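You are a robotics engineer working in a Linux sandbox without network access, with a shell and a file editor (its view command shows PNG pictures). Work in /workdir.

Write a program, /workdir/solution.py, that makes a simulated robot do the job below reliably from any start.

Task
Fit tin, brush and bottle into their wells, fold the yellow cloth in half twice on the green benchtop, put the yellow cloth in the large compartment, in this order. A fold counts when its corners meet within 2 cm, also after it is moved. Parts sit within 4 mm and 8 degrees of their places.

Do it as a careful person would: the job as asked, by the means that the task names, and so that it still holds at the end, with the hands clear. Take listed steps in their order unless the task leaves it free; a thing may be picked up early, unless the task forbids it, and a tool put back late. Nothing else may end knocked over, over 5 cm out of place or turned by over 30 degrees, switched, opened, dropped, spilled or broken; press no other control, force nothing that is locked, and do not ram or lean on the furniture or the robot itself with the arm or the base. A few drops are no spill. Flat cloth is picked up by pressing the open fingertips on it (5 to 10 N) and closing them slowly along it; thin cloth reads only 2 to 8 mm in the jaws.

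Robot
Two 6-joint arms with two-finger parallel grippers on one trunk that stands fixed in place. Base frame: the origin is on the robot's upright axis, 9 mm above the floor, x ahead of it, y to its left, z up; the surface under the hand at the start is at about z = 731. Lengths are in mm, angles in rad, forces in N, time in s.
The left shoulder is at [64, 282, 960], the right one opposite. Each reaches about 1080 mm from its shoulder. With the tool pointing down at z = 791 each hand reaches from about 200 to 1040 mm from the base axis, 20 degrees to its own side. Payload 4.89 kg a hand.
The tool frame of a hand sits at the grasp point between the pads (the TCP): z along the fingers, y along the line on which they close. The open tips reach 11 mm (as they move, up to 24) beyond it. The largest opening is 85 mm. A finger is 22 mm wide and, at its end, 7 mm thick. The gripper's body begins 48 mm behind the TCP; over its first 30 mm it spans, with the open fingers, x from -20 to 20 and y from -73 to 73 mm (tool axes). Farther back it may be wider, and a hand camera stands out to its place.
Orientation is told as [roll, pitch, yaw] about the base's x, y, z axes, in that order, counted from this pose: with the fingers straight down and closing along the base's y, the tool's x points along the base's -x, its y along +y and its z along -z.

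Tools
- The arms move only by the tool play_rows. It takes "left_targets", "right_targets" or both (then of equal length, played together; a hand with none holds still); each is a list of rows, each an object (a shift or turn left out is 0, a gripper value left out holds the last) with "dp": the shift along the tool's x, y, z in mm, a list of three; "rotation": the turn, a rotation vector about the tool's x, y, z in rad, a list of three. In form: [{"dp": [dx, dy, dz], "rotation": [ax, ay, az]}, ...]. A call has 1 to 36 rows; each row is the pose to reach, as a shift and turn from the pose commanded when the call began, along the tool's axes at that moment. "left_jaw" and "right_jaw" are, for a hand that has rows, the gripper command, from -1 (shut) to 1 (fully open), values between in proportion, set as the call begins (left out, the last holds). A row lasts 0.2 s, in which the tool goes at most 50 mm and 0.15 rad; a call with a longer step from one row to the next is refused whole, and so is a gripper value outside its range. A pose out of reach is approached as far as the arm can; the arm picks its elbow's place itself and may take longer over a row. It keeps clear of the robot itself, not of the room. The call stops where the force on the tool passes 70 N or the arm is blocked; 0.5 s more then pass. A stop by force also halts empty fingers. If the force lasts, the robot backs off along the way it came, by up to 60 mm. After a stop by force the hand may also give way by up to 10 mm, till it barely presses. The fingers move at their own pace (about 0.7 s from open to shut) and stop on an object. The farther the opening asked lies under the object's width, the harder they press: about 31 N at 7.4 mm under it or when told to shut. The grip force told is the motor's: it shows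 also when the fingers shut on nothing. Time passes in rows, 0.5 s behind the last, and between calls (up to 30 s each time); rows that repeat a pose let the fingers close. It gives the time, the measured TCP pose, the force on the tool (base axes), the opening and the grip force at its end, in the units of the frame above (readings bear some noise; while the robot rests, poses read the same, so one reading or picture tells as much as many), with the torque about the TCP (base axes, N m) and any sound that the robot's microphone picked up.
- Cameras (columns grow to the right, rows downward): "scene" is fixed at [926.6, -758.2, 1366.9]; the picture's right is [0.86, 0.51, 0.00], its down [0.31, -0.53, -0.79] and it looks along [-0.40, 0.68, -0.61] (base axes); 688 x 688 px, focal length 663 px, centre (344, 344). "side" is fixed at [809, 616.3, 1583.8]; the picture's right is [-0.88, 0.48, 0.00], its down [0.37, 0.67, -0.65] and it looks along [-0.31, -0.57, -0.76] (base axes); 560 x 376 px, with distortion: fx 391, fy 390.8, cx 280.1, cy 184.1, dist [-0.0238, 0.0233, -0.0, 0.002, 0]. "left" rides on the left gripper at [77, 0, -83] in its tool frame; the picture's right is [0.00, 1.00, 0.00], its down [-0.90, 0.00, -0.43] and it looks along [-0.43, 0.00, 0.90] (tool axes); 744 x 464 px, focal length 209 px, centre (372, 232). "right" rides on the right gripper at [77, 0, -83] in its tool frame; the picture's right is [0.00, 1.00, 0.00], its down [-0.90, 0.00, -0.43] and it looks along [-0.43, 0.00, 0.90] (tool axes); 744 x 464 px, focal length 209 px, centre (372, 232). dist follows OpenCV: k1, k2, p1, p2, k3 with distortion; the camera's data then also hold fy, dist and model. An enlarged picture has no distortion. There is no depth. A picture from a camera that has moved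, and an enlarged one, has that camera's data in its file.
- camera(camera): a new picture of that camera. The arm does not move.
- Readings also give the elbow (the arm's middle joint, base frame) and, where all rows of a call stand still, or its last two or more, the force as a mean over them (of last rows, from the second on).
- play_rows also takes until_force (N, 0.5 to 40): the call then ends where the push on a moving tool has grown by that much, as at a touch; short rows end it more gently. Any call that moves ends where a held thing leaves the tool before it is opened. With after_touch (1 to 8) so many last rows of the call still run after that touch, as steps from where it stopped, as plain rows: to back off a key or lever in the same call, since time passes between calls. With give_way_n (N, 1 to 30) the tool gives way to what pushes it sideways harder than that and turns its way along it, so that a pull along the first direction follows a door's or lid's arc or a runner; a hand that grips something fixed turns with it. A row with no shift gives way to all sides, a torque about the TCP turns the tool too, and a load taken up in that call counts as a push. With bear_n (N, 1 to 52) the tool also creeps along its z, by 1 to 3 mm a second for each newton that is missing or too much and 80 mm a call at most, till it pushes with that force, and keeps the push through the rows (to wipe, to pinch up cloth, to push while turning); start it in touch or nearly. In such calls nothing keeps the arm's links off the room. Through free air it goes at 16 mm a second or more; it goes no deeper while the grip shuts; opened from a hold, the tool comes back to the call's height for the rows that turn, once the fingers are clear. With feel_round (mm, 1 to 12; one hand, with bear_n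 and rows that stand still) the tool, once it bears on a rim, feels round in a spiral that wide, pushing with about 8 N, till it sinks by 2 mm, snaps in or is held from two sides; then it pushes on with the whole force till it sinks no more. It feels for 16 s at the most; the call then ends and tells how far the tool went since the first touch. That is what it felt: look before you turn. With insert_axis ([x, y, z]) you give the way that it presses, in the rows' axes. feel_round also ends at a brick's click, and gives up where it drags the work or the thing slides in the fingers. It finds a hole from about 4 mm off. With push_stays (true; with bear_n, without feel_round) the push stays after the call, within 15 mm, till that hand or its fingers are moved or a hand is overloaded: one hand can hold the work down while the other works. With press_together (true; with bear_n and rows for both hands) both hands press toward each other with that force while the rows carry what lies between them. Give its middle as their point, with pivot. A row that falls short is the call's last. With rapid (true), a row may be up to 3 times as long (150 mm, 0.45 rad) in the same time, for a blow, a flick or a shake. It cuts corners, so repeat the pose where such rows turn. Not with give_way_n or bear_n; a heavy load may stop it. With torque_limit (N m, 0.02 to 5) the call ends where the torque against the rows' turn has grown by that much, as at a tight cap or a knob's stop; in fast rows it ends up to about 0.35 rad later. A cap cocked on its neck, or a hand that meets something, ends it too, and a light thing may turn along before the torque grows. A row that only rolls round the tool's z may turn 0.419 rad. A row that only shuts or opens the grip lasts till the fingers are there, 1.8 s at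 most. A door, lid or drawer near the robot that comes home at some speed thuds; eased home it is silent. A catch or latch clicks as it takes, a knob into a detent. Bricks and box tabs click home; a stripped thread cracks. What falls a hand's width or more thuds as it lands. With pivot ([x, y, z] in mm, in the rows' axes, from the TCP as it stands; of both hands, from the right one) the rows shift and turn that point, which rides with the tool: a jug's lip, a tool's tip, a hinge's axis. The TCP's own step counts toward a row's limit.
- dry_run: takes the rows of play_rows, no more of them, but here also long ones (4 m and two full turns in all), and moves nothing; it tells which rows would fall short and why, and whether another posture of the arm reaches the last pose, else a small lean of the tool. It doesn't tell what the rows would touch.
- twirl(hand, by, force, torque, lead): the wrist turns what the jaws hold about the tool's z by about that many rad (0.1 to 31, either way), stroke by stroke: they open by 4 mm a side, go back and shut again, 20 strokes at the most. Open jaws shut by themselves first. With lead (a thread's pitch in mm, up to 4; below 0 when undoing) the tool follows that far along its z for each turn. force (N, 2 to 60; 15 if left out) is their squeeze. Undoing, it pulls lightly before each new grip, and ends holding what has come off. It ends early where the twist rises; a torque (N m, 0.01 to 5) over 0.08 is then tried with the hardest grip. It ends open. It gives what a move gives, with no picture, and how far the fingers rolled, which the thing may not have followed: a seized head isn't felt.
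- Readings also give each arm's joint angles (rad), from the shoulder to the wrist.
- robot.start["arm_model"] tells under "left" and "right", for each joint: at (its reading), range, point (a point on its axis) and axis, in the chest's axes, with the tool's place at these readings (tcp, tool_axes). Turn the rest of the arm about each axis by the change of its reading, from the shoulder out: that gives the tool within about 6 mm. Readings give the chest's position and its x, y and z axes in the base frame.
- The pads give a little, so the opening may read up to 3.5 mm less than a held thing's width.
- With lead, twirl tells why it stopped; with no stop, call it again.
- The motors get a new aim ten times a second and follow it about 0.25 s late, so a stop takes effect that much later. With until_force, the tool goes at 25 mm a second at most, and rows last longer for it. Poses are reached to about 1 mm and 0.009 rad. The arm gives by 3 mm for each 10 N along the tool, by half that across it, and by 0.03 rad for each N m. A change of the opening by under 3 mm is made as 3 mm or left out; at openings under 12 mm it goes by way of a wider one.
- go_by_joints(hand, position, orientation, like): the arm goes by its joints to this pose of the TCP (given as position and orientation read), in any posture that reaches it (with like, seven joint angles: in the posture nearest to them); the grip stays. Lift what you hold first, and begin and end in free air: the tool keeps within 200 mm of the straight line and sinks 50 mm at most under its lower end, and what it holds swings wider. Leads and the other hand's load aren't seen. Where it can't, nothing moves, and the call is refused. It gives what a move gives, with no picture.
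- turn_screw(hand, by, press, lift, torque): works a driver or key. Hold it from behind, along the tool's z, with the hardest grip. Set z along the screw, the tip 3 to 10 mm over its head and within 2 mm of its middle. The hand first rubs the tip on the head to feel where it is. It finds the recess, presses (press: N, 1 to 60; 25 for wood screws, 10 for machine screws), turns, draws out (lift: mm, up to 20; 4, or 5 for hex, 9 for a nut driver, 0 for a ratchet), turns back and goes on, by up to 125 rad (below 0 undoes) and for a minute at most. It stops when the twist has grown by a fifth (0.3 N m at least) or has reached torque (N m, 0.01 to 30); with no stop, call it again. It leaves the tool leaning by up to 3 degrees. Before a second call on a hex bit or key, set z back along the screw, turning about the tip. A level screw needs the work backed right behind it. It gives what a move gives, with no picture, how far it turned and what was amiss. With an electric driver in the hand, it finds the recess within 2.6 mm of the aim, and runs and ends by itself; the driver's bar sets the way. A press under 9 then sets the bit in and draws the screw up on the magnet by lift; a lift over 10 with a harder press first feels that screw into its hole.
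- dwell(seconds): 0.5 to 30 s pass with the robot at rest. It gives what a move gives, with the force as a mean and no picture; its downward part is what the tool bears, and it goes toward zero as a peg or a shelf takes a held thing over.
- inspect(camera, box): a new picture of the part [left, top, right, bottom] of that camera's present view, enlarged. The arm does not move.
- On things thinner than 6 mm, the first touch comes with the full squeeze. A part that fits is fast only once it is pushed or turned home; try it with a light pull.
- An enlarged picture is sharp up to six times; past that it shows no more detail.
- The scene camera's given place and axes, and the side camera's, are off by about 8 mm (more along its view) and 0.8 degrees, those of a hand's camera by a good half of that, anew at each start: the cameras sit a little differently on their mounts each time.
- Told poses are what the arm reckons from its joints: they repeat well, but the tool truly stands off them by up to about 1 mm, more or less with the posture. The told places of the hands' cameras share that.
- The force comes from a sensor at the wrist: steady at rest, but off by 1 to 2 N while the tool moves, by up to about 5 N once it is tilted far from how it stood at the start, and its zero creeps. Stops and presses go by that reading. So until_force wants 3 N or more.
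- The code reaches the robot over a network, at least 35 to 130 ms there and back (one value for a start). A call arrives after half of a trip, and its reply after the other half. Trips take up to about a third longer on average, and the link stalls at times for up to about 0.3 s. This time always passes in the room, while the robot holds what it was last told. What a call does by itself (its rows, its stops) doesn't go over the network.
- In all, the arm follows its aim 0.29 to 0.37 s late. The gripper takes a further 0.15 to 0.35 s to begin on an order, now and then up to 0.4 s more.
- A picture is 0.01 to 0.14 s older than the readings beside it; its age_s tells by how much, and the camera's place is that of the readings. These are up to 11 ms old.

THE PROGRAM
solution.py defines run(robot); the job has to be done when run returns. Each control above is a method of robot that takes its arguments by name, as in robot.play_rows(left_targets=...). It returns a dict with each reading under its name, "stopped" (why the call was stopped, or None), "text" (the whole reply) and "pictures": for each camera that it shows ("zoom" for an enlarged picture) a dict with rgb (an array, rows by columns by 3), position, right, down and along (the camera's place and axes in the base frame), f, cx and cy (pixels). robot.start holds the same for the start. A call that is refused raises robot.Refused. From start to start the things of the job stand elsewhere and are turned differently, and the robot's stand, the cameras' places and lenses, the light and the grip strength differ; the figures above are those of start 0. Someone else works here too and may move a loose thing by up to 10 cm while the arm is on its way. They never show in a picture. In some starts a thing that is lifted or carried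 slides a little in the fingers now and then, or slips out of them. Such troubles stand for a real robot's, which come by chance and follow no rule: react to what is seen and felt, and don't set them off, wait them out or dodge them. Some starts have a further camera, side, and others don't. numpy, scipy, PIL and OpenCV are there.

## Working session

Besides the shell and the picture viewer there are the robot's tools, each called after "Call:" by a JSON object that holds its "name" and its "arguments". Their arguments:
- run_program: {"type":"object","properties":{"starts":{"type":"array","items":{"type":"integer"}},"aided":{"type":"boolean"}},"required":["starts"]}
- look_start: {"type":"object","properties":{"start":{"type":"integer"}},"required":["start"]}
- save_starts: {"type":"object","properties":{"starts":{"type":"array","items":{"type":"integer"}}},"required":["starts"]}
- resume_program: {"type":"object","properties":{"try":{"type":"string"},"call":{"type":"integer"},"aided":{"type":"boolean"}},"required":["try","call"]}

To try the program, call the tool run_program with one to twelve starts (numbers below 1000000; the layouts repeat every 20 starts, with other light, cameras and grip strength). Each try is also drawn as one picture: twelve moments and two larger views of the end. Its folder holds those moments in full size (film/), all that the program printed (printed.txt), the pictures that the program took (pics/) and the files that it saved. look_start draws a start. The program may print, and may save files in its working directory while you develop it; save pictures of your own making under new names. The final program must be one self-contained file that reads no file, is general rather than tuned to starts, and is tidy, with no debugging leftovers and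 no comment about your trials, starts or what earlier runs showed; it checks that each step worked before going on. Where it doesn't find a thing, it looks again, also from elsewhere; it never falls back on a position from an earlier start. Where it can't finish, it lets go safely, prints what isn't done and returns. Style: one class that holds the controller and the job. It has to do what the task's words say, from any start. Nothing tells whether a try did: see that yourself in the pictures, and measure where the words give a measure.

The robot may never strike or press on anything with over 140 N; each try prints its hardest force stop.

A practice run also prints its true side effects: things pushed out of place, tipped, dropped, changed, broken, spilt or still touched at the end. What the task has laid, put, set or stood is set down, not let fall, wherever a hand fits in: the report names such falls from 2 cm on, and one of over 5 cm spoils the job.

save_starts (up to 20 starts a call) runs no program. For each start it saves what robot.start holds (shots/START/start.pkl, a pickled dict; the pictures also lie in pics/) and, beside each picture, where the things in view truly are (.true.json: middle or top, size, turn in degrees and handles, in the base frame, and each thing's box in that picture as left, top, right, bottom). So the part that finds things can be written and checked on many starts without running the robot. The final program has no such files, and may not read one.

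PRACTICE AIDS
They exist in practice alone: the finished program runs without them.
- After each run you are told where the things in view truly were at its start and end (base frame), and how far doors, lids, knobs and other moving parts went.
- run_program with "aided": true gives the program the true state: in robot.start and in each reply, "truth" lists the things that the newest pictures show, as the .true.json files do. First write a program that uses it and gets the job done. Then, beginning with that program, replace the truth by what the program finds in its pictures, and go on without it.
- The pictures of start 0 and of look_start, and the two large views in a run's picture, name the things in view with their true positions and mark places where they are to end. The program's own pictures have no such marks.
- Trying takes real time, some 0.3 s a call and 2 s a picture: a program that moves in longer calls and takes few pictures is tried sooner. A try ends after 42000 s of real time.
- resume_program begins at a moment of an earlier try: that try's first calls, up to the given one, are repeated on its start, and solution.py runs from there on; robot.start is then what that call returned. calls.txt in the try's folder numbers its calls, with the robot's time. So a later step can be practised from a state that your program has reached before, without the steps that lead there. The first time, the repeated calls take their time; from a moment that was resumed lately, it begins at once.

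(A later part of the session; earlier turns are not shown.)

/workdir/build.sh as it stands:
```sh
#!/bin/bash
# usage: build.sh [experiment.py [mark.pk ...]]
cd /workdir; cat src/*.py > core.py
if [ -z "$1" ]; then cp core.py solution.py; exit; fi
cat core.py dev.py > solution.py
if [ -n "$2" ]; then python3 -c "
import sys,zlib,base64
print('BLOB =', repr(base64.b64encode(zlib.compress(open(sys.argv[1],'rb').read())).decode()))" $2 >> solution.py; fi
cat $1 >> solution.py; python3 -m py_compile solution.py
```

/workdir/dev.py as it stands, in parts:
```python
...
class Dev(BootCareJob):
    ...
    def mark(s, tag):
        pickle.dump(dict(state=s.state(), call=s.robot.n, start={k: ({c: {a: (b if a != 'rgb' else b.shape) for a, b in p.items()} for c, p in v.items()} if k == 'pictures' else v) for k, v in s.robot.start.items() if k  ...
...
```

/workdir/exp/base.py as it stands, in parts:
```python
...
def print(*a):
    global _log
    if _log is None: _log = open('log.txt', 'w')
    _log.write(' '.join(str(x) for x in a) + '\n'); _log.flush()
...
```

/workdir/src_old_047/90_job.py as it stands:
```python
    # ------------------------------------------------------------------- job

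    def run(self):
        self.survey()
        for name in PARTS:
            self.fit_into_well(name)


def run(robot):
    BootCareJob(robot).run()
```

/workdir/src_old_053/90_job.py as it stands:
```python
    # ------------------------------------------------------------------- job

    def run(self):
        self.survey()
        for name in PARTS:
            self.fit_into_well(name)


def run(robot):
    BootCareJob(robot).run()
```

```bash
cd /workdir && cat src/50_spread.py
```

```text
    # ------------------------------------------------------ spreading the cloth

    def choose_stage(self):
        """The place for the spread cloth: on the bench, clear of the box and in reach of both hands."""
        angle, half = wrap(bearing(extent(self.bench)[2]) - np.pi / 2, np.pi), CLOTH_SIDE / 2

        def merit(stage):
            square = placed(rectangle((half, half)), stage)
            on_bench = min(depth_inside(self.bench, corner) for corner in square)
            off_box = -max(depth_inside(square, point) for point in resampled(self.box_outline(), 20))
            reach = min(self.spare_reach(hand, self.tip_pose(placed((ahead, SIDE[hand] * 130), stage), 0, 0, lean))
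                        for hand in HANDS for ahead, lean in ((half, (0, 0)), (-half, LAYING_LEAN * heading(angle))))
            return 3 * min(on_bench - 30, 0) + min(2 * (off_box - 100), 0.1 * (100 - off_box)) + min(reach, 60)

        places = [vec(*turned((x, y), angle), angle) for x in range(400, 760, 10) for y in range(-200, 300, 20)]
        self.stage = max(places, key=merit)

    def stage_corners(self):
        return placed(rectangle((CLOTH_SIDE / 2, CLOTH_SIDE / 2)), self.stage)

    def spot_cloth(self, view, area=BENCH_AREA, cell=2.0, share=0.5):
        """The cloth's outline in a view."""
        patches = self.cloth_patches(*self.plan_view(view, *area, self.bench_z + 3, cell), share)
        if not patches:
            return None
        return resampled(ndimage.gaussian_filter1d(resampled(patches[0], 1.0), 1.5, axis=0, mode="wrap"), 2.0)

    def see_cloth(self, expected):
        """The cloth's outline from above, and that view; `expected` holds points around which it should lie."""
        for _ in range(6):
            middle, short, long = extent(expected)
            hand, period = self.handier(middle), np.pi if norm(long) > norm(short) + 60 else np.pi / 2
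            self.travel(hand, self.vantage(hand, middle, np.clip(norm(short) + 170, 330, 500),
                                           self.easy_yaw(hand, middle, bearing(short), period)), OPEN, rest=2)
            view = self.look(hand)
            expected = outline = self.spot_cloth(view)
            if outline is None:
                expected = self.search("the cloth", self.spot_cloth)
                continue
            pixels = self.project(view, outline, self.bench_z) / view["centre"]
            if pixels.min() > 0.03 and pixels[:, 0].max() < 1.97 and pixels[:, 1].max() < 1.02:
                view = self.look(hand, outline + 30 * unit(outline - outline.mean(axis=0)), self.bench_z)
                sharper = self.spot_cloth(view, area_around(outline, 25), 1.0, share=0.2)
                return outline if sharper is None else sharper, view
        raise RuntimeError("the cloth could not be seen whole")

    @staticmethod
    def bends(outline, reach):
        """How far the outline turns left at each point, and its outward direction, over `reach` points."""
        ahead, behind = unit(np.roll(outline, -reach, axis=0) - outline), unit(outline - np.roll(outline, reach, axis=0))
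        return wrap(bearing(ahead.T) - bearing(behind.T)), unit(turned(ahead + behind, -np.pi / 2))

    def cloth_tips(self, outline):
        """The outline's points that could be corners: index and how much each looks like a true one."""
        fine, middle, wide = (self.bends(outline, reach)[0] for reach in (5, 12, 22))
        sharpness = fine + middle
        peaks = (sharpness == ndimage.maximum_filter1d(sharpness, 25, mode="wrap")) & (middle > 0.6)
        likeness = -abs(middle - 1.6) - 0.6 * abs(wide - 1.6) - 1.5 * np.maximum(1.3 - fine, 0)
        return [(index, likeness[index]) for index in np.flatnonzero(peaks)]

    def hold_pairs(self, outline):
        """Pairs of outline points to lift the cloth by, those first that look like the ends of one hem."""
        tips, pairs, count = self.cloth_tips(outline), [], len(outline)
        notches = np.maximum(-self.bends(outline, 6)[0] - 0.15, 0) / 6
        for first, first_likeness in tips:
            for second, second_likeness in tips:
                between = np.arange(first, first + (second - first) % count) % count
                length = 2.0 * len(between)
                hem = np.interp(length - CLOTH_SIDE, [-150, -40, -8, 15, 70], [-1.5, -0.6, 0, 0, -1.5])
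                hem = max(hem - notches[between].sum(), -2)
                repeated = all(norm(outline[[first, second]] - spot).min() < 60 for spot in self.let_go_at)
                if 140 < norm(outline[first] - outline[second]) < CLOTH_SIDE + 40:
                    pairs.append((first_likeness + second_likeness + hem - 0.7 * repeated, first, second))
        return [list(pair[1:]) for pair in sorted(pairs, reverse=True)]

    def wall_distance(self, xy):
        """How far a point is from the box's walls and its insert."""
        return min(abs(depth_inside(self.box_outline(), xy)), -depth_inside(self.insert_top(), xy))

    def pinch_pose(self, hand, point, outward, inset, away_from=None):
        """The pose whose jaws close across the cloth's rim at a point, or None if the hand cannot work there."""
        xy, across = point - inset * outward, turned(outward, np.pi / 2)
        yaw = self.easy_yaw(hand, xy, bearing(across))
        if away_from is not None and norm(away_from - xy) < 230 and heading(yaw) @ unit(away_from - xy) < -0.2:
            yaw = self.easy_yaw(hand, xy, yaw + np.pi, 2 * np.pi)
        q = self.reaching(hand, xy, 0, yaw, across=across)
        clear = self.wall_distance(xy) > 45 and depth_inside(self.bench, xy) > 15
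        return q if clear and self.spare_reach(hand, q) > 10 and abs(q[3] - yaw) < 0.01 else None

    def approaches(self, grips):
        return {hand: self.way_to(hand, drawn_back(q, 100)) + [drawn_back(q, 35)] for hand, q in grips.items()}

    def press_on(self, grips, gap, force):
        """Sets the fingertips down at these poses and presses them on the cloth."""
        self.withdraw(*(hand for hand in HANDS if hand not in grips and not self.has_cloth(hand)))
        self.move(self.approaches(grips), jaws=dict.fromkeys(grips, gap))
        self.move({hand: drawn_back(q, 6) for hand, q in grips.items()}, step=5, until_force=5)
        self.grip(dict.fromkeys(grips, gap), rows=6, bear_n=force)

    def pinch(self, grips, gap, inward=None, force=7):
        """Presses the open fingertips on the cloth and shuts them. With `inward`, they first push it that
        way by as much as the shutting draws it back. Gives the hands that hold it."""
        self.press_on(grips, gap, force)
        if inward is not None:
            self.move({hand: self.where(hand) + pose(inward * gap / 2, 0) for hand in grips}, step=5, rest=1, bear_n=force)
        if not self.grip(dict.fromkeys(grips, 0), rows=7, bear_n=force):
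            self.grip(dict.fromkeys(grips, 0), bear_n=force)
        return [hand for hand in grips if self.has_cloth(hand)]

    def has_cloth(self, hand, thinnest=1.0):
        return self.asked[hand] == 0 and thinnest < self.opening(hand) < 30

    def draw_off(self, hands):
        clear = {hand: drawn_back(self.where(hand), 50) for hand in hands}
        self.move({hand: [q, at_height(q, max(q[2], self.bench_z + 130))] for hand, q in clear.items()}, step=17)

    def release(self, hands):
        """Opens the jaws a little and draws the fingers off the cloth."""
        self.grip(dict.fromkeys(hands, 24))
        self.draw_off(hands)

    def trail(self, hand, start, end, height):
        """Draws the cloth in one hand from over start down to end, and lets go."""
        yaw = self.where(hand)[3]
        self.move({hand: [self.reaching(hand, self.fingertips(hand)[:2], height, yaw),
                          self.reaching(hand, start, height, yaw), self.reaching(hand, end, 14, yaw)]}, step=25)
        self.release([hand])

    def lay_out(self):
        """Lifts the cloth by two corners, draws it taut, and lays it on the stage. Tells whether it was laid."""
        splay = np.pi / 4
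        half, start = CLOTH_SIDE / 2, {hand: self.fingertips(hand)[:2] for hand in HANDS}
        swing = wrap(self.stage[2] + np.pi / 2 - bearing(start["left"] - start["right"]))
        yaws = {hand: self.where(hand)[3] + swing for hand in HANDS}

        def holding(hand, width, ahead, height, laid=0.0, last_lean=0.0):
            yaw = yaws[hand] + wrap(self.stage[2] + np.pi / 2 - yaws[hand], np.pi) - SIDE[hand] * laid * splay
            lean = (1 - laid) * vec(0, -SIDE[hand] * splay) + laid * last_lean * heading(-SIDE[hand] * splay)
            return self.reaching(hand, placed((ahead, SIDE[hand] * width / 2), self.stage), height, yaw,
                                 turned(lean, self.stage[2]))

        slack = max(norm(start["left"] - start["right"]) - 10, 150)
        if self.move({hand: [self.reaching(hand, start[hand], 130, self.where(hand)[3]),
                             holding(hand, slack, half + 25, 335)] for hand in HANDS}, step=25, rest=2):
            self.move({hand: holding(hand, CLOTH_SIDE + 50, half + 25, 335) for hand in HANDS}, step=5, until_force=3)
        taut = norm(self.fingertips("left") - self.fingertips("right"))
        if taut > CLOTH_SIDE + 40 or not all(map(self.has_cloth, HANDS)):
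            return False
        stops = ((half + 20, 305, 0), (half - 45, 225, 0.1), (55 - half, 40, 0.9), (25 - half, 15, 1))
        for lean in LAYING_LEAN * vec(1, 0.85, 0.7, 0.45, 0):
            paths = {hand: [holding(hand, taut - 8, *stop, lean) for stop in stops] for hand in HANDS}
            if self.can_move({hand: path + [drawn_back(path[-1], 50)] for hand, path in paths.items()}):
                break
        if not self.move(paths, step=25):
            return False
        self.let_go_at = [self.fingertips(hand)[:2] for hand in HANDS]
        self.release(HANDS)
        return True

    def lift_and_lay(self, points, outwards):
        """Takes the cloth at two points of its rim and lays it out. Tells whether the hands got there."""
        self.withdraw(*HANDS)
        for order in (1, -1):
            leftward = heading(self.stage[2] + np.pi / 2)
            chosen = dict(zip(HANDS, np.argsort(-points @ leftward)[::order]))
            grips = {hand: self.pinch_pose(hand, points[i], outwards[i], 14, points[1 - i]) for hand, i in chosen.items()}
            if (unit(points[chosen["left"]] - points[chosen["right"]]) @ leftward > -0.35
                    and all(q is not None for q in grips.values()) and self.can_move(self.approaches(grips))):
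                break
        else:
            return False
        self.let_go_at = points
        if len(self.pinch(grips, 44)) < 2:
            self.release(HANDS)
        elif not self.lay_out():
            holding = [hand for hand in HANDS if self.has_cloth(hand)][:1]
            self.release([hand for hand in HANDS if hand not in holding])
            for hand in holding:
                self.withdraw(OTHER[hand])
                self.trail(hand, placed((0, -SIDE[hand] * 160), self.stage), placed((0, SIDE[hand] * 200), self.stage), 380)
        return True

    def loosen(self, outline):
        """One attempt at opening up the crumpled cloth. Gives points around which it lies afterwards."""
        outward, pairs = self.bends(outline, 14)[1], self.hold_pairs(outline)
        for pair in pairs[:1] if norm(outline.mean(axis=0) - self.stage[:2]) > 140 else pairs[:6]:
            if self.lift_and_lay(outline[pair], outward[pair]):
                return self.stage_corners()
        return self.fetch(outline, pairs[0] if pairs else range(0, len(outline), 10))

    def fetch(self, outline, choices):
        """Drags the cloth onto the stage by the chosen point that leads the way."""
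        outward, middle = self.bends(outline, 14)[1], outline.mean(axis=0)
        way = unit(self.stage[:2] - middle)
        for index in sorted(choices, key=lambda i: -outline[i] @ way) + list(np.argsort(-outline @ way)[::8]):
            for hand in sorted(HANDS, key=lambda h: norm(self.arm_base(h) - outline[index])):
                grip = self.pinch_pose(hand, outline[index], outward[index], 14)
                if grip is not None:
                    end = self.stage[:2] + 130 * way
                    if self.pinch({hand: grip}, 44):
                        self.trail(hand, end - 30 * way, end, 25)
                        return outline + 0.6 * (end - outline[index])
                    self.release([hand])
                    return outline
        raise RuntimeError("the cloth lies out of reach")

    def cloth_corners(self, outline):
        """The corners (near right, far right, far left, near left) of the quadrilateral whose sides fit
        the outline, and how far the outline strays from it at the most."""
        corners = np.float64(cv2.boxPoints(cv2.minAreaRect(contour(outline))))
        corners = corners[np.argsort(wrap(bearing((corners - corners.mean(axis=0)).T) - self.stage[2]))]
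        for _ in range(2):
            normals, offsets = [], []
            for start, end in zip(corners, np.roll(corners, -1, axis=0)):
                along, across = turned(outline - start, -bearing(end - start)).T
                on_side = (abs(along / norm(end - start) - 0.5) < 0.42) & (abs(across) < 45)
                if on_side.sum() < 10:
                    return corners, np.inf
                dx, dy, x, y = cv2.fitLine(contour(outline[on_side]), cv2.DIST_HUBER, 0, 0.01, 0.01)[:, 0]
                normals.append((-dy, dx))
                offsets.append(dx * y - dy * x)
            corners = np.array([np.linalg.lstsq([normals[i - 1], normals[i]], [offsets[i - 1], offsets[i]], rcond=None)[0]
                                for i in range(4)])
        strays = [abs(depth_inside(corners, point)) for point in outline]
        return corners, max(strays + [abs(depth_inside(outline, corner)) for corner in corners])

    def iron(self, strokes):
        """Flattens curled hems. A stroke is a start and a direction: one fingertip pins the cloth at
        the start while the opening jaws push the other along."""
        grips = {}
        for hand, (start, outward) in strokes.items():
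            across = turned(outward, np.pi / 2)
            grips[hand] = self.reaching(hand, start, 0, self.easy_yaw(hand, start, bearing(across)), 0.03 * outward, across)
        if len(grips) > 1 and not self.can_move(self.approaches(grips)):
            for hand in grips:
                self.iron({hand: strokes[hand]})
            return
        self.press_on(grips, 0, force=10)
        for opening in range(10, 71, 10):
            sink = min(tip_length(opening) - tip_length(opening - 10), 0)
            self.move({hand: self.where(hand) + pose(5 * outward, sink) for hand, (_, outward) in strokes.items()},
                      jaws=dict.fromkeys(grips, opening), rest=1, bear_n=10)
        self.move({hand: [self.where(hand) + pose(-2 * outward, 8), self.where(hand) + pose(-12 * outward, 26)]
                   for hand, (_, outward) in strokes.items()}, step=8, jaws=dict.fromkeys(grips, 52), rest=1)
        self.draw_off(grips)

    def on_stage(self, corners):
        return (norm(corners - self.stage_corners()).max() < 85
                and all(self.wall_distance(corner) > 45 and depth_inside(self.bench, corner) > 0 for corner in corners))

    def spread(self, expected):
        """Works the cloth until it lies flat on the stage. Gives its corners, or None if it would not."""
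        ironed, leeway = np.full(4, np.inf), 0.0
        for _ in range(16):
            outline = self.see_cloth(expected)[0]
            if self.ground(outline.mean(axis=0)) > 0:
                return None
            corners, stray = self.cloth_corners(outline)
            square = stray < 60 and abs(norm(corners - np.roll(corners, 1, axis=0)) - CLOTH_SIDE - 4).max() < 16
            bluntness = np.array([-depth_inside(outline, corner) for corner in corners])
            tips = outline[[norm(outline - corner).argmin() for corner in corners]]
            diagonals = unit(corners - corners.mean(axis=0))
            if square and self.on_stage(corners):
                if stray < 12 + leeway and bluntness.max() < (6 if np.isinf(ironed[0]) else 8 + leeway):
                    return corners
                curled = np.flatnonzero((bluntness > 6) & (bluntness < ironed - 3))
                for i in curled:
                    outward = unit(unit(corners[i] - tips[i]) + diagonals[i])
                    self.iron({self.handier(corners[i]): (corners[i] - max(60, 2 * bluntness[i] + 18) * outward, outward)})
                if len(curled):
                    expected, ironed = corners, bluntness
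                    continue
                leeway += 2.0
            expected, ironed = self.stage_corners(), np.full(4, np.inf)
            if not (square and self.lift_and_lay(tips[1:3], diagonals[1:3])):
                expected = self.loosen(outline)
        return None

    def shake_out(self):
        """Lifts the cloth by its top layer, so that it falls open, and trails it across the stage."""
        for _ in range(4):
            outline = self.see_cloth(self.stage_corners())[0]
            middle, corners = outline.mean(axis=0), self.cloth_corners(outline)[0]
            spots = np.vstack([middle + share * (outline[::8] - middle) for share in (0.2, 0.4, 0.6, 0.8)])
            spot = max(spots, key=lambda xy: min(self.wall_distance(xy) - 15, depth_inside(outline, xy), 35)
                       - 0.02 * norm(xy - corners[3]))
            hand = self.handier(spot)
            yaw = self.easy_yaw(hand, spot, self.box[2] + np.pi / 4)
            if self.wall_distance(spot) > 38 and self.pinch({hand: self.reaching(hand, spot, self.ground(spot), yaw)}, 50):
                self.trail(hand, placed((0, -SIDE[hand] * 120), self.stage), placed((0, SIDE[hand] * 180), self.stage), 400)
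                return
            self.release([hand])
```

```bash
cd /workdir && cat src/60_fold.py src/90_job.py
```

```text
    # ------------------------------------------------------- folding the cloth

    def fold_paths(self, fold, hands, carried, targets, splays):
        """For each hand the pinch near its corner and the arc from there to its target."""
        way = unit((targets - carried).sum(axis=0))
        across = turned(way, np.pi / 2)
        paths = {}
        for i, (hand, inward) in enumerate(zip(hands, (across, -across))):
            start = carried[i] + fold["insets"][i] * inward + PINCH_DEPTH * way
            end = targets[i] + fold["insets"][i] * inward + (fold["beyond"] - PINCH_DEPTH) * way
            yaw = self.easy_yaw(hand, start + CLOTH_SIDE / 3 * way, bearing(inward), 2 * np.pi)
            lean, flap, crease = splays[i] * inward, (end - start) / 2, (start + end) / 2 - fold["stretch"] * inward
            paths[hand] = [self.reaching(hand, start - PINCH_GAP / 2 * way, 0, yaw, lean + fold["tilts"][i] * way, across)]
            paths[hand] += [self.reaching(hand, crease + ahead * flap, max(up * norm(flap), fold["low"]), yaw, lean)
                            for ahead, up in FOLDING_ARC]
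        return paths

    def plan_fold(self, fold, carried, targets):
        """Paths along which the two arms get past each other, with the hands as upright as can be."""
        push = pose(40 * unit(targets[0] - carried[0]), 0)
        for splay in fold["splays"]:
            for splays in (splay * vec(0.8, 0.2), splay * vec(0.4, 0.6)):
                for hands in (HANDS, HANDS[::-1]):
                    tight = self.fold_paths(fold, hands, carried, targets + 3 * unit(targets[::-1] - targets), splays)
                    approaches = self.approaches({hand: path[0] for hand, path in tight.items()})
                    if self.can_move({hand: approaches[hand] + path + [drawn_back(path[-1] + push, 50)]
                                      for hand, path in tight.items()}):
                        return self.fold_paths(fold, hands, carried, targets, splays)
        return None

    def pinch_hem(self, grips, way, thinnest):
        """Pinches the hem in both hands, and again where layers were missed. Tells whether both hold it."""
        missing = list(grips)
        for deeper in (0, 5, 10):
            if deeper:
                self.grip(dict.fromkeys(missing, PINCH_GAP), bear_n=7)
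            self.pinch({hand: grips[hand] + pose(deeper * way, 0) for hand in missing}, PINCH_GAP, way)
            missing = [hand for hand, least in zip(grips, thinnest) if not self.has_cloth(hand, least)]
            if not missing:
                break
        return all(map(self.has_cloth, grips))

    def corner_shift(self, hand, corner, way, outward):
        """How far the cloth's corner, whose hems face along `way` and `outward`, lies from where it was."""
        view = self.look(hand, rectangle((75, 75)) + corner, self.bench_z)
        colours, points = self.plan_view(view, corner, 75, self.bench_z + 5, 1.0)
        tints = self.tints(colours)
        cloth = ndimage.binary_opening(tints["warm"] & (tints["yellowness"] > 0.3), iterations=2)
        axes = np.array([way, outward])
        cells, shift = (points[cloth] - corner) @ axes.T, np.zeros(2)
        cells = cells[cells.max(axis=1) < 35]
        for axis in (0, 1, 0, 1):
            lanes = np.round(cells[:, 1 - axis] - shift[1 - axis])
            shift[axis] = np.median([cells[lanes == lane, axis].max(initial=-99) for lane in range(-36, -12)])
        return shift @ axes if abs(shift).max() < 32 else np.zeros(2)

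    def fold_over(self, fold, corners):
        """Lays two corners of the cloth, one in each hand, on the other two. Tells whether both got
        there; if not, it lays them back."""
        carried, targets = corners[fold["carried"]], corners[fold["targets"]]
        way = unit((targets - carried).sum(axis=0))
        self.withdraw(*HANDS)
        paths = self.plan_fold(fold, carried, targets)
        if paths is None:
            return False
        held = self.pinch_hem({hand: path[0] for hand, path in paths.items()}, way, fold["thinnest"])
        for first, last, step in ((1, 2, 6), (2, -2, 15), (-2, None, 15)):
            if held and last is None:
                for hand, target, side in zip(list(paths), targets, (-1, 1)):
                    shift = self.corner_shift(hand, target, way, turned(way, side * np.pi / 2))
                    paths[hand] = [q + pose(shift, 0) for q in paths[hand]]
            held = (held and self.move({hand: path[first:last] for hand, path in paths.items()}, step, rest=2)
                    and all(map(self.has_cloth, HANDS)))
        if not held:
            self.move({hand: path[1] for hand, path in paths.items()}, step=15)
            self.release(HANDS)
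            return False
        strokes = [(self.fingertips(hand)[:2] - 18 * way, way)
                   for hand, target in zip(paths, fold["targets"]) if target in fold["open_corners"]]
        self.grip(dict.fromkeys(HANDS, 20))
        self.move({hand: path[-1] + pose((PINCH_DEPTH + 4) * way, -4) for hand, path in paths.items()}, step=5)
        self.draw_off(HANDS)
        self.iron(dict(zip(HANDS, strokes)))
        return True

    def layer_edges(self, view, outline):
        """Points along the edges of layers that show within the cloth's outline: thin straight lines
        that stand out from its weave."""
        cell = 0.5
        colours, points = self.plan_view(view, *area_around(outline, 5), self.bench_z + 3, cell)
        depth = ndimage.distance_transform_edt(self.region(outline, points)) * cell
        shade, inside = np.log(colours[..., 0] + colours[..., 1]), np.float32(depth > 2)
        smooth = cv2.GaussianBlur(shade * inside, (0, 0), 3) / (cv2.GaussianBlur(inside, (0, 0), 3) + 1e-6)
        offsets, lines = np.dstack(np.mgrid[-20:21, -20:21]) * cell, np.zeros(depth.shape, bool)
        for angle in np.arange(0, np.pi, np.pi / 18):
            across, along = np.moveaxis(turned(offsets, angle), -1, 0)
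            bell = np.exp(-(across / 0.8) ** 2 / 2 - (along / 4.0) ** 2 / 2)
            strength = np.hypot(*(cv2.filter2D(inside * (shade - smooth), -1, np.float32(bell * wave(1.6 * across)))
                                  for wave in (np.cos, np.sin)))
            lines |= strength > 6 * np.median(strength[depth > 4])
        edges = self.blobs(lines & (depth > 4), points, least=8)
        return np.vstack([outline] + [edge for edge in edges if cv2.minEnclosingCircle(edge)[1] > 8])

    def pull(self, pin, way, distance):
        """One fingertip pins the lower layers beside the top one while the closing jaws draw that along."""
        hand, across = self.handier(pin), turned(way, np.pi / 2)
        yaw = self.easy_yaw(hand, pin, bearing(across))
        self.press_on({hand: self.reaching(hand, pin - 35 * way, 4, yaw, -0.02 * way, across)}, 70, force=6)
        steps = int(distance / 6) + 1
        for opening in np.linspace(70, 70 - distance, steps + 1)[1:]:
            self.move({hand: self.where(hand) + pose(way * distance / steps / 2, 0)}, jaws={hand: opening}, rest=2, bear_n=6)
        self.draw_off([hand])

    def judge_fold(self, fold, outline, view):
        """The folded cloth's corners; by how much it is too wide or out of shape; and, near its open
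        corners, the point where a layer falls shortest of the rim."""
        corners, stray = self.cloth_corners(outline)
        widths = norm(corners[fold["targets"]] - corners[fold["carried"]])
        width = max(widths.mean(), *(widths[np.isin(fold["targets"], fold["open_corners"])] - 1))
        edges = self.layer_edges(view, outline)
        depths = np.array([depth_inside(corners, point) for point in edges])
        near = norm(edges[:, None] - corners[fold["open_corners"]]).min(axis=1) < 60
        excess = max(2 * (width - fold["widest"]), 144 - widths.min(), stray - 17, depths.max() - 48)
        return corners, excess, edges[np.argmax(depths * near)]

    def true_up(self, fold, expected, leeway):
        """Checks a fold and draws a short top layer out. Gives the corners if they meet, else None."""
        for pulls_left in (3, 2, 1, 0):
            corners, excess, shortest = self.judge_fold(fold, *self.see_cloth(expected))
            shortfall = depth_inside(corners, shortest)
            if max(excess, shortfall - MOST_SHORTFALL) < leeway:
                return corners
            if not (pulls_left and MOST_SHORTFALL < shortfall < 35 and excess < 12):
                return None
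            rim = resampled(corners, 0.5)
            way = unit(rim[norm(rim - shortest).argmin()] - shortest)
            corner = corners[norm(corners - shortest).argmin()]
            along = unit(shortest + shortfall * way - corner)
            self.pull(corner + 27 * along - 9 * way, way, shortfall)
            expected = corners

    def fold_twice(self, expected, leeway):
        """Spreads the cloth and folds it. Gives the corners of the packet, or None if it came out badly."""
        made, corners = 0, self.spread(expected)
        for _ in range(5):
            if corners is None or made == len(FOLDS):
                return corners
            made += self.fold_over(FOLDS[made], corners)
            corners = self.true_up(FOLDS[made - 1], corners, leeway) if made else self.spread(corners)
        return None

    def draw_in(self, closed, outward):
        """Takes the folded cloth by its closed corner and draws it over the rim into the large compartment.
        Gives the place where it let go."""
        hold, middle = closed - 11 * outward, vec(*placed(COMPARTMENT_MIDDLE, self.box), self.box[2])
        yaw = self.easy_yaw("right", hold, bearing(outward), 2 * np.pi)
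        way = [self.tip_pose(placed((ahead, aside), middle), height, yaw + wrap(self.box[2] + turn - yaw))
               for ahead, aside, height, turn in STOWING_WAY]
        aside = turned(hold - middle[:2], -middle[2])[1]
        passed = sum(stop[1] > aside - 20 for stop in STOWING_WAY[:3])
        if self.pinch({"right": self.tip_pose(hold, self.ground(hold), yaw)}, 46):
            if self.move({"right": [self.tip_pose(hold, 48, yaw)] + way[passed:3]}, step=15):
                self.move({"right": way[3:]}, step=15, until_force=8)
        hold = self.fingertips("right")[:2]
        self.release(["right"])
        return hold

    def stow(self, corners, leeway):
        """Puts the folded cloth into the large compartment. Tells whether it lies there with its corners met."""
        closed, outward = corners[1], unit(corners[1] - corners[3])
        for _ in range(4):
            if self.wall_distance(closed - 11 * outward) < 32:
                break
            hold = self.draw_in(closed, outward)
            self.measure_box()
            outline, view = self.see_cloth(corners + hold - corners[1])
            reach = abs(turned(outline - self.box[:2], -self.box[2]) - COMPARTMENT_MIDDLE).max(axis=1)
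            if reach.max() < COMPARTMENT_HALF + 5 and np.sum(reach > COMPARTMENT_HALF - 3) < 10:
                corners, excess, shortest = self.judge_fold(FOLDS[-1], outline, view)
                return max(excess - 7, depth_inside(corners, shortest) - MOST_SHORTFALL - 1.5) < leeway
            closed = min((outline[i] for i, _ in self.cloth_tips(outline)), key=lambda tip: norm(tip - hold), default=hold)
            outward = unit(closed - outline.mean(axis=0))
        return False

    # ------------------------------------------------------------------- job

    def pack_cloth(self):
        """Folds and stows the cloth; one whose corners do not meet is opened and folded afresh."""
        self.choose_stage()
        for attempt in range(12):
            leeway = np.clip(attempt - 3, 0, 3)
            corners = self.fold_twice(self.stage_corners() if attempt else self.heap, leeway)
            if corners is not None:
                self.measure_box()
                self.stowed = self.stow(corners, leeway)
                if self.stowed:
                    return
            self.shake_out()
        raise RuntimeError("the cloth's corners would not meet")

    def pack_parts(self):
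        """Fits the parts that are not in their wells, in their order."""
        self.seated = [name for name in self.seated if self.sits_in_well(name) or self.sits_in_well(name)]
        for name in PARTS:
            if name not in self.seated:
                self.fit_into_well(name)

    def clear_hands(self):
        """Sets down whatever is still held and takes both hands off the bench."""
        for hand in HANDS:
            if self.asked[hand] == 0 and self.opening(hand) > 1:
                self.touch_down(hand, self.bench_z + 25)
                self.let_go(hand, 20)
        for hand in HANDS:
            self.withdraw(hand)

    def run(self):
        try:
            self.survey()
            self.pack_parts()
            self.pack_parts()  # a later part may have jolted an earlier one
            self.pack_cloth()
            self.pack_parts()
        except (RuntimeError, self.robot.Refused) as trouble:
            undone = [f"fitting the {name} into its well" for name in PARTS if name not in self.seated]
            undone += [] if self.stowed else ["folding the cloth twice", "putting it into the large compartment"]
            print(f"Stopped, as {trouble}. Not done: {', '.join(undone)}.")
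        finally:
            self.clear_hands()


def run(robot):
    BootCareJob(robot).run()
```

```bash
cd /workdir && head -10 exp/q0.py >> dev.py && cat > mk.sh <<'E'
#!/bin/bash
# usage: mk.sh X [mark.pk]
cd /workdir; cat exp/z0.py exp/$1.py > exp/_.py; ./build.sh exp/_.py $2
mkdir -p /tmp/000_start0 && cd /tmp/000_start0 && python3 -c "import runpy;runpy.run_path('/workdir/solution.py');print('import ok')"
E
./mk.sh z1
cat > names.py <<'E'
# crude static check: self.X uses that are neither methods nor assigned attributes; global names undefined
import ast,sys,builtins
src=open(sys.argv[1]).read(); t=ast.parse(src)
defs=set();uses={}
for n in ast.walk(t):
    if isinstance(n,ast.FunctionDef): defs.add(n.name)
    if isinstance(n,ast.Attribute) and isinstance(n.value,ast.Name) and n.value.id=='self':
        if isinstance(n.ctx,ast.Store): defs.add(n.attr)
        else: uses[n.attr]=uses.get(n.attr,0)+1
print('undefined attrs',[u for u in uses if u not in defs])
cls=[n for n in t.body if isinstance(n,ast.ClassDef)][0]
meths={m.name:m for m in cls.body if isinstance(m,ast.FunctionDef)}
print('unused methods',[m for m in meths if m not in uses])
stored=set(dir(builtins));loaded={}
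for n in ast.walk(t):
    if isinstance(n,ast.Name):
        if isinstance(n.ctx,ast.Load): loaded[n.id]=1
        else: stored.add(n.id)
    if isinstance(n,ast.arg): stored.add(n.arg)
    if isinstance(n,(ast.FunctionDef,ast.ClassDef)): stored.add(n.name)
    if isinstance(n,ast.alias): stored.add((n.asname or n.name).split('.')[0])
print('undefined names',[l for l in loaded if l not in stored])
top=[x.id for n in t.body if isinstance(n,ast.Assign) for tg in n.targets for x in ast.walk(tg) if isinstance(x,ast.Name)]+[n.name for n in t.body if isinstance(n,ast.FunctionDef)]
print('unused top',[x for x in top if x not in loaded])
# arity check
for n in ast.walk(cls):
    if isinstance(n,ast.Call) and isinstance(n.func,ast.Attribute) and isinstance(n.func.value,ast.Name) and n.func.value.id=='self' and n.func.attr in meths:
        m=meths[n.func.attr]; static=any(getattr(d,'id','')=='staticmethod' for d in m.decorator_list)
        names=[a.arg for a in m.args.args][0 if static else 1:]
        if any(isinstance(a,ast.Starred) for a in n.args): continue
        given=len(n.args); kw=[k.arg for k in n.keywords]
        req=names[:len(names)-len(m.args.defaults)]
        if (given>len(names) and not m.args.vararg) or any(r not in kw for r in req[given:]) or any(k and k not in names for k in kw if not m.args.kwarg): print('arity',n.lineno,n.func.attr)
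E
python3 names.py core.py
```

```text
import ok
undefined attrs []
unused methods ['__init__', 'run']
undefined names ['trouble']
unused top ['run']
```

Call:
{"name": "run_program", "arguments": {"starts": [12], "aided": true}}

```text
start 12: the program ran to its end; ended at 343 s after 125 calls; force stops 0; side effects: none; picture: runs/055_start12/film.png
truly, at the start (base frame, mm): red balm tin middle [554.0, 332.0, 755.0], turned -122.0 degrees; boot brush middle [435.0, 129.0, 756.0], turned 151.0 degrees; small oil bottle middle [511.0, 62.0, 775.0], turned -63.0 degrees; yellow cloth middle [684.0, 113.0, 760.0], its own corners [[716.0, 224.0, 743.0], [668.0, 117.0, 743.0], [726.0, -37.0, 743.0], [637.0, 152.0, 743.0]], 28% lying open; green benchtop top [696.0, -180.0, 742.0], turned -96.0 degrees; large compartment top [467.0, -492.0, 746.0], turned -96.0 degrees; black care box middle [506.0, -496.0, 757.0], turned -96.0 degrees
truly, at the end (base frame, mm): red balm tin middle [617.0, -440.0, 773.0], turned 119.0 degrees; boot brush middle [608.0, -519.0, 774.0], turned 83.0 degrees; small oil bottle middle [600.0, -588.0, 793.0], turned 165.0 degrees; yellow cloth middle [684.0, 113.0, 760.0], its own corners [[716.0, 224.0, 743.0], [668.0, 117.0, 743.0], [726.0, -37.0, 743.0], [637.0, 152.0, 743.0]], 28% lying open; green benchtop top [696.0, -180.0, 742.0], turned -96.0 degrees; large compartment top [467.0, -492.0, 746.0], turned -96.0 degrees; black care box middle [506.0, -496.0, 757.0], turned -96.0 degrees
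```

```bash
cd /workdir && cut -c1-220 runs/055_start12/log.txt
```

```text
[7 15s] search(the box, fn, (<view 2>, <view 3>), right) -> [ 606.39 -509.08   -0.12] 
[9 19s] search(the box, fn, (<view 9>), right) -> [ 610.48 -507.48   -0.11] 
[28 67s] search(the cloth, fn, (<view 28>)) -> <(382, 2)> 
places {'tin': array([554., 332.,   0.]), 'brush': array([436.  , 130.  ,   2.62]), 'bottle': array([512.,  62.,   0.])} z err 0.6
MARK survey call 28
[31 75s] box [ 609.31 -507.62   -0.12] err [1.  0.4]
[34 81s] locate(tin) -> left {centre: [554, 332, 755], yaw: -122, tilt: 0}
    fit dz -2.5 share 1.00
[35 81s] fit_part(tin, <view 35>, [554. 332.   0.], 0.00) -> [554.25 332.44   0.35] {centre: [554, 332, 755], yaw: -122, tilt: 0}
[40 90s] take(left, tin, <view 35>, [554.25 332.44   0.09], {half:(28.00, 28.00), outline_z:23.50, height:25.00, width:56.00, tips:13.50, well:68.00, well_half:(29.00, 29.00)}) -> True {centre: [554, 332, 755], yaw: -122
 [43 118s] carry(left, tin, [535.  -75.  775.6   0.1   0.    0. ]) -> True {centre: [534, -75, 773], yaw: -122, tilt: 0}
[44 121s] set_aside(left, tin, 775.60) -> None {centre: [535, -75, 755], yaw: -122, tilt: 0}
[49 132s] box [ 609.31 -507.67   -0.12] err [1.  0.3]
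[51 136s] locate(tin) -> right {centre: [535, -75, 755], yaw: -122, tilt: 0}
    fit dz -1.7 share 1.00
[52 136s] fit_part(tin, <view 52>, [534.8 -75.    0. ], 0.00) -> [534.96 -74.17   0.31] {centre: [535, -75, 755], yaw: -122, tilt: 0}
[57 144s] take(right, tin, <view 52>, [534.96 -74.17   0.4 ], {half:(28.00, 28.00), outline_z:23.50, height:25.00, width:56.00, tips:13.50, well:68.00, well_half:(29.00, 29.00)}) -> True {centre: [534, -74, 755], yaw: -1
 [60 164s] carry(right, tin, [ 617.24 -440.13  775.3    -1.69    0.      0.  ]) -> True {centre: [617, -440, 801], yaw: 119, tilt: 0}
[62 168s] lower_into_well(tin, 775.30) -> None {centre: [617, -440, 773], yaw: 119, tilt: 0}
[66 176s] box [ 609.1  -507.59   -0.12] err [0.8 0.4]
    fit dz -1.1 share 1.00
 [68 181s] fit_part(tin, <view 68>, [ 617.02 -440.05    1.45], 18.00) -> [ 617.82 -440.26    1.67] {centre: [617, -440, 773], yaw: 119, tilt: 0}
[68 181s] sits_in_well(tin) -> True {centre: [617, -440, 773], yaw: 119, tilt: 0}
[70 185s] box [ 609.4  -507.56   -0.12] err [1.1 0.4]
[72 190s] locate(brush) -> right {centre: [435, 129, 756], yaw: 151, tilt: 0}
    fit dz -1.8 share 1.00
[73 190s] fit_part(brush, <view 73>, [436.   130.     2.62], 0.00) -> [436.14 129.54   2.63] {centre: [435, 129, 756], yaw: 151, tilt: 0}
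[78 198s] take(right, brush, <view 73>, [436.14 129.54  -0.51], {half:(40.00, 17.00), outline_z:24.00, height:28.00, width:34.00, tips:13.00, well:-12.00, well_half:(18.00, 41.00)}) -> True {centre: [435, 130, 756], yaw:
 [81 234s] carry(right, brush, [ 608.01 -519.48  778.5    -1.69    0.      0.  ]) -> True {centre: [607, -519, 817], yaw: 83, tilt: 0}
[85 242s] lower_into_well(brush, 778.50) -> None {centre: [608, -519, 774], yaw: 83, tilt: 0}
[89 250s] box [ 609.21 -507.46   -0.12] err [0.9 0.5]
    fit dz -1.6 share 1.00
 [91 254s] fit_part(brush, <view 91>, [ 607.82 -519.38    1.45], 18.00) -> [ 608.79 -519.09    1.44] {centre: [608, -519, 774], yaw: 83, tilt: 0}
[91 254s] sits_in_well(brush) -> True {centre: [608, -519, 774], yaw: 83, tilt: 0}
[93 258s] box [ 609.15 -507.56   -0.12] err [0.8 0.4]
[95 263s] locate(bottle) -> right {centre: [511, 62, 775], yaw: -63, tilt: 0}
    fit dz -1.4 share 1.00
[96 263s] fit_part(bottle, <view 96>, [512.  62.   0.], 0.00) -> [511.58  62.69  -0.1 ] {centre: [511, 62, 775], yaw: -63, tilt: 0}
[103 275s] take(right, bottle, <view 96>, [511.58  62.69   0.61], {half:(10.00, 10.00), outline_z:64.00, height:66.00, width:30.00, tips:18.00, well:-81.00, well_half:(16.00, 16.00)}) -> True {centre: [511, 63, 775], yaw
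 [108 314s] carry(right, bottle, [ 599.76 -588.02  783.8    -1.69    0.      0.  ]) -> True {centre: [600, -588, 839], yaw: 165, tilt: 0}
[112 321s] lower_into_well(bottle, 783.80) -> None {centre: [600, -588, 793], yaw: 165, tilt: 0}
[116 328s] box [ 609.07 -507.65   -0.12] err [0.8 0.4]
    fit dz -2.1 share 1.00
 [118 333s] fit_part(bottle, <view 118>, [ 599.63 -588.09    1.45], 18.00) -> [ 600.83 -588.08    1.28] {centre: [600, -588, 793], yaw: 165, tilt: 0}
[118 333s] sits_in_well(bottle) -> True {centre: [600, -588, 793], yaw: 165, tilt: 0}
    fit dz -2.2 share 1.00
 [120 336s] fit_part(tin, <view 120>, [ 616.99 -440.11    1.45], 18.00) -> [ 617.66 -440.37    1.79] {centre: [617, -440, 773], yaw: 119, tilt: 0}
[120 336s] sits_in_well(tin) -> True {centre: [617, -440, 773], yaw: 119, tilt: 0}
    fit dz -2.5 share 1.00
 [122 338s] fit_part(brush, <view 122>, [ 607.67 -519.56    1.45], 18.00) -> [ 608.81 -518.94    1.44] {centre: [608, -519, 774], yaw: 83, tilt: 0}
[122 338s] sits_in_well(brush) -> True {centre: [608, -519, 774], yaw: 83, tilt: 0}
    fit dz -2.2 share 1.00
 [124 340s] fit_part(bottle, <view 124>, [ 599.63 -588.09    1.45], 18.00) -> [ 600.93 -588.17    1.43] {centre: [600, -588, 793], yaw: 165, tilt: 0}
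[124 340s] sits_in_well(bottle) -> True {centre: [600, -588, 793], yaw: 165, tilt: 0}
VERDICT tin [0.  0.1] foot 17 tilt 0
VERDICT brush [0.3 0.6] foot 17 tilt 0
VERDICT bottle [0.4 0.1] foot 17 tilt 0
END 342.4 real 301.3600883483887 cpu 6.610344758
```

Call:
{"name": "run_program", "arguments": {"starts": [0,2,7,8,3,15,19,1], "aided": true}}

```text
start 0: the program ran to its end; ended at 363 s after 144 calls; force stops 0; side effects: none; picture: runs/056_start0/film.png
truly, at the start (base frame, mm): red balm tin middle [557.0, 405.0, 743.0], turned 30.0 degrees; boot brush middle [581.0, 296.0, 745.0], turned 75.0 degrees; small oil bottle middle [532.0, 163.0, 764.0], turned -27.0 degrees; yellow cloth middle [764.0, 230.0, 752.0], its own corners [[713.0, 371.0, 736.0], [737.0, 219.0, 731.0], [889.0, 146.0, 731.0], [675.0, 188.0, 731.0]], 28% lying open; green benchtop top [816.0, -4.0, 731.0], turned -86.0 degrees; large compartment top [644.0, -351.0, 735.0], turned -86.0 degrees; black care box middle [684.0, -348.0, 746.0], turned -86.0 degrees
truly, at the end (base frame, mm): red balm tin middle [782.0, -275.0, 761.0], turned -86.0 degrees; boot brush middle [790.0, -353.0, 767.0], turned -88.0 degrees; small oil bottle middle [792.0, -422.0, 782.0], turned -151.0 degrees; yellow cloth middle [764.0, 230.0, 752.0], its own corners [[713.0, 371.0, 736.0], [737.0, 219.0, 731.0], [889.0, 146.0, 731.0], [675.0, 188.0, 731.0]], 28% lying open; green benchtop top [816.0, -4.0, 731.0], turned -86.0 degrees; large compartment top [644.0, -351.0, 735.0], turned -86.0 degrees

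start 2: the program ran to its end; ended at 285 s after 164 calls; force stops 0; side effects: none; picture: runs/056_start2/film.png
truly, at the start (base frame, mm): red balm tin middle [628.0, 229.0, 752.0], turned -89.0 degrees; boot brush middle [532.0, -122.0, 753.0], turned -160.0 degrees; small oil bottle middle [511.0, -32.0, 772.0], turned 55.0 degrees; yellow cloth middle [776.0, -64.0, 760.0], its own corners [[734.0, 43.0, 740.0], [759.0, -67.0, 740.0], [892.0, -172.0, 740.0], [702.0, -55.0, 742.0]], 27% lying open; green benchtop top [758.0, -275.0, 739.0], turned -103.0 degrees; large compartment top [494.0, -558.0, 743.0], turned -103.0 degrees; black care box middle [533.0, -567.0, 754.0], turned -103.0 degrees
truly, at the end (base frame, mm): red balm tin middle [596.0, -512.0, 771.0], turned 116.0 degrees; boot brush middle [532.0, -122.0, 753.0], turned -160.0 degrees; small oil bottle middle [476.0, -12.0, 772.0], turned 50.0 degrees; yellow cloth middle [776.0, -64.0, 760.0], its own corners [[734.0, 43.0, 740.0], [759.0, -67.0, 740.0], [892.0, -172.0, 740.0], [702.0, -55.0, 742.0]], 27% lying open; green benchtop top [758.0, -275.0, 739.0], turned -103.0 degrees; large compartment top [494.0, -558.0, 743.0], turned -103.0 degrees; black care box middle [533.0, -567.0, 754.0], turned -103.0 degrees
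RuntimeError: the tin would not go into its well

start 7: the program ran to its end; ended at 341 s after 148 calls; force stops 0; side effects: none; picture: runs/056_start7/film.png
truly, at the start (base frame, mm): red balm tin middle [418.0, 394.0, 745.0], turned -27.0 degrees; boot brush middle [400.0, 174.0, 746.0], turned -174.0 degrees; small oil bottle middle [362.0, 95.0, 765.0], turned -62.0 degrees; yellow cloth middle [579.0, 266.0, 754.0], its own corners [[534.0, 379.0, 734.0], [537.0, 259.0, 733.0], [706.0, 198.0, 733.0], [491.0, 245.0, 734.0]], 28% lying open; green benchtop top [666.0, 54.0, 732.0], turned -81.0 degrees; large compartment top [526.0, -307.0, 736.0], turned -81.0 degrees; black care box middle [565.0, -301.0, 747.0], turned -81.0 degrees
truly, at the end (base frame, mm): 
RuntimeError: the tin was not found

start 8: the program ran to its end; ended at 472 s after 237 calls; force stops 0; side effects: none; picture: runs/056_start8/film.png
truly, at the start (base frame, mm): red balm tin middle [549.0, 269.0, 748.0], turned 10.0 degrees; boot brush middle [524.0, 158.0, 750.0], turned -5.0 degrees; small oil bottle middle [576.0, -37.0, 769.0], turned -52.0 degrees; yellow cloth middle [734.0, 53.0, 755.0], its own corners [[790.0, 193.0, 737.0], [728.0, 49.0, 737.0], [802.0, -89.0, 737.0], [638.0, 93.0, 737.0]], 32% lying open; green benchtop top [739.0, -168.0, 736.0], turned -102.0 degrees; large compartment top [479.0, -455.0, 740.0], turned -102.0 degrees; black care box middle [518.0, -463.0, 751.0], turned -102.0 degrees
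truly, at the end (base frame, mm): red balm tin middle [632.0, -418.0, 766.0], turned 126.0 degrees; boot brush middle [555.0, -483.0, 757.0], turned -102.0 degrees; small oil bottle middle [576.0, -37.0, 769.0], turned -52.0 degrees; yellow cloth middle [734.0, 53.0, 755.0], its own corners [[790.0, 193.0, 737.0], [728.0, 49.0, 737.0], [802.0, -89.0, 737.0], [638.0, 93.0, 737.0]], 32% lying open; green benchtop top [739.0, -168.0, 736.0], turned -102.0 degrees; large compartment top [479.0, -454.0, 740.0], turned -102.0 degrees; black care box middle [518.0, -463.0, 751.0], turned -102.0 degrees
RuntimeError: the brush would not go into its well

start 3: the program ran to its end; ended at 356 s after 152 calls; force stops 0; side effects: none; picture: runs/056_start3/film.png
truly, at the start (base frame, mm): red balm tin middle [546.0, 24.0, 762.0], turned 173.0 degrees; boot brush middle [417.0, 266.0, 764.0], turned 143.0 degrees; small oil bottle middle [392.0, 361.0, 783.0], turned -53.0 degrees; yellow cloth middle [626.0, 223.0, 769.0], its own corners [[606.0, 377.0, 754.0], [635.0, 222.0, 751.0], [730.0, 125.0, 751.0], [541.0, 222.0, 753.0]], 29% lying open; green benchtop top [684.0, -5.0, 750.0], turned -85.0 degrees; large compartment top [521.0, -357.0, 754.0], turned -85.0 degrees; black care box middle [561.0, -353.0, 765.0], turned -85.0 degrees
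truly, at the end (base frame, mm): red balm tin middle [657.0, -275.0, 780.0], turned 56.0 degrees; boot brush middle [666.0, -355.0, 782.0], turned 96.0 degrees; small oil bottle middle [672.0, -424.0, 801.0], turned 165.0 degrees; yellow cloth middle [626.0, 223.0, 769.0], its own corners [[606.0, 377.0, 754.0], [635.0, 222.0, 751.0], [730.0, 125.0, 751.0], [541.0, 222.0, 753.0]], 29% lying open; green benchtop top [684.0, -5.0, 750.0], turned -85.0 degrees; large compartment top [521.0, -357.0, 754.0], turned -85.0 degrees

start 15: the program ran to its end; ended at 348 s after 147 calls; force stops 0; side effects: none; picture: runs/056_start15/film.png
truly, at the start (base frame, mm): red balm tin middle [543.0, 222.0, 746.0], turned -6.0 degrees; boot brush middle [505.0, -102.0, 747.0], turned -145.0 degrees; small oil bottle middle [557.0, 51.0, 766.0], turned -3.0 degrees; yellow cloth middle [754.0, 64.0, 753.0], its own corners [[787.0, 199.0, 734.0], [737.0, 73.0, 734.0], [793.0, -71.0, 734.0], [673.0, 101.0, 736.0]], 29% lying open; green benchtop top [727.0, -185.0, 733.0], turned -99.0 degrees; large compartment top [480.0, -483.0, 737.0], turned -99.0 degrees; black care box middle [519.0, -490.0, 748.0], turned -99.0 degrees
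truly, at the end (base frame, mm): red balm tin middle [637.0, -445.0, 764.0], turned 149.0 degrees; boot brush middle [621.0, -523.0, 765.0], turned 78.0 degrees; small oil bottle middle [606.0, -590.0, 784.0], turned -161.0 degrees; yellow cloth middle [754.0, 64.0, 753.0], its own corners [[787.0, 199.0, 734.0], [737.0, 73.0, 734.0], [793.0, -71.0, 734.0], [673.0, 101.0, 736.0]], 29% lying open; green benchtop top [727.0, -185.0, 733.0], turned -99.0 degrees; large compartment top [484.0, -481.0, 737.0], turned -102.0 degrees; black care box middle [523.0, -489.0, 748.0], turned -102.0 degrees

start 19: the program ran to its end; ended at 470 s after 187 calls; force stops 0; side effects: none; picture: runs/056_start19/film.png
truly, at the start (base frame, mm): red balm tin middle [386.0, 344.0, 747.0], turned -136.0 degrees; boot brush middle [438.0, 3.0, 748.0], turned -159.0 degrees; small oil bottle middle [555.0, 133.0, 767.0], turned 29.0 degrees; yellow cloth middle [600.0, 255.0, 754.0], its own corners [[574.0, 378.0, 737.0], [599.0, 251.0, 735.0], [705.0, 143.0, 735.0], [518.0, 275.0, 744.0]], 29% lying open; green benchtop top [714.0, 61.0, 734.0], turned -82.0 degrees; large compartment top [570.0, -299.0, 738.0], turned -82.0 degrees; black care box middle [610.0, -293.0, 749.0], turned -82.0 degrees
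truly, at the end (base frame, mm): red balm tin middle [702.0, -212.0, 765.0], turned 85.0 degrees; boot brush middle [715.0, -293.0, 766.0], turned 98.0 degrees; small oil bottle middle [724.0, -362.0, 785.0], turned -98.0 degrees; yellow cloth middle [600.0, 255.0, 754.0], its own corners [[574.0, 378.0, 737.0], [599.0, 251.0, 735.0], [705.0, 143.0, 735.0], [518.0, 275.0, 744.0]], 29% lying open; green benchtop top [714.0, 61.0, 734.0], turned -82.0 degrees; large compartment top [571.0, -302.0, 738.0], turned -82.0 degrees

start 1: the program ran to its end; ended at 341 s after 168 calls; force stops 0; side effects: none; picture: runs/056_start1/film.png
truly, at the start (base frame, mm): red balm tin middle [582.0, 324.0, 751.0], turned -137.0 degrees; boot brush middle [585.0, -10.0, 752.0], turned 22.0 degrees; small oil bottle middle [558.0, 186.0, 771.0], turned -73.0 degrees; yellow cloth middle [741.0, 256.0, 756.0], its own corners [[762.0, 378.0, 739.0], [712.0, 272.0, 739.0], [797.0, 130.0, 739.0], [654.0, 283.0, 739.0]], 29% lying open; green benchtop top [836.0, -50.0, 738.0], turned -84.0 degrees; large compartment top [674.0, -402.0, 742.0], turned -84.0 degrees; black care box middle [714.0, -398.0, 753.0], turned -84.0 degrees
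truly, at the end (base frame, mm): red balm tin middle [585.0, 51.0, 751.0], turned -137.0 degrees; boot brush middle [586.0, -16.0, 752.0], turned 18.0 degrees; small oil bottle middle [558.0, 186.0, 771.0], turned -73.0 degrees; yellow cloth middle [741.0, 256.0, 756.0], its own corners [[762.0, 378.0, 739.0], [712.0, 272.0, 739.0], [797.0, 130.0, 739.0], [654.0, 283.0, 739.0]], 29% lying open; green benchtop top [836.0, -50.0, 738.0], turned -84.0 degrees; large compartment top [674.0, -402.0, 742.0], turned -84.0 degrees
RuntimeError: the tin would not go into its well
```

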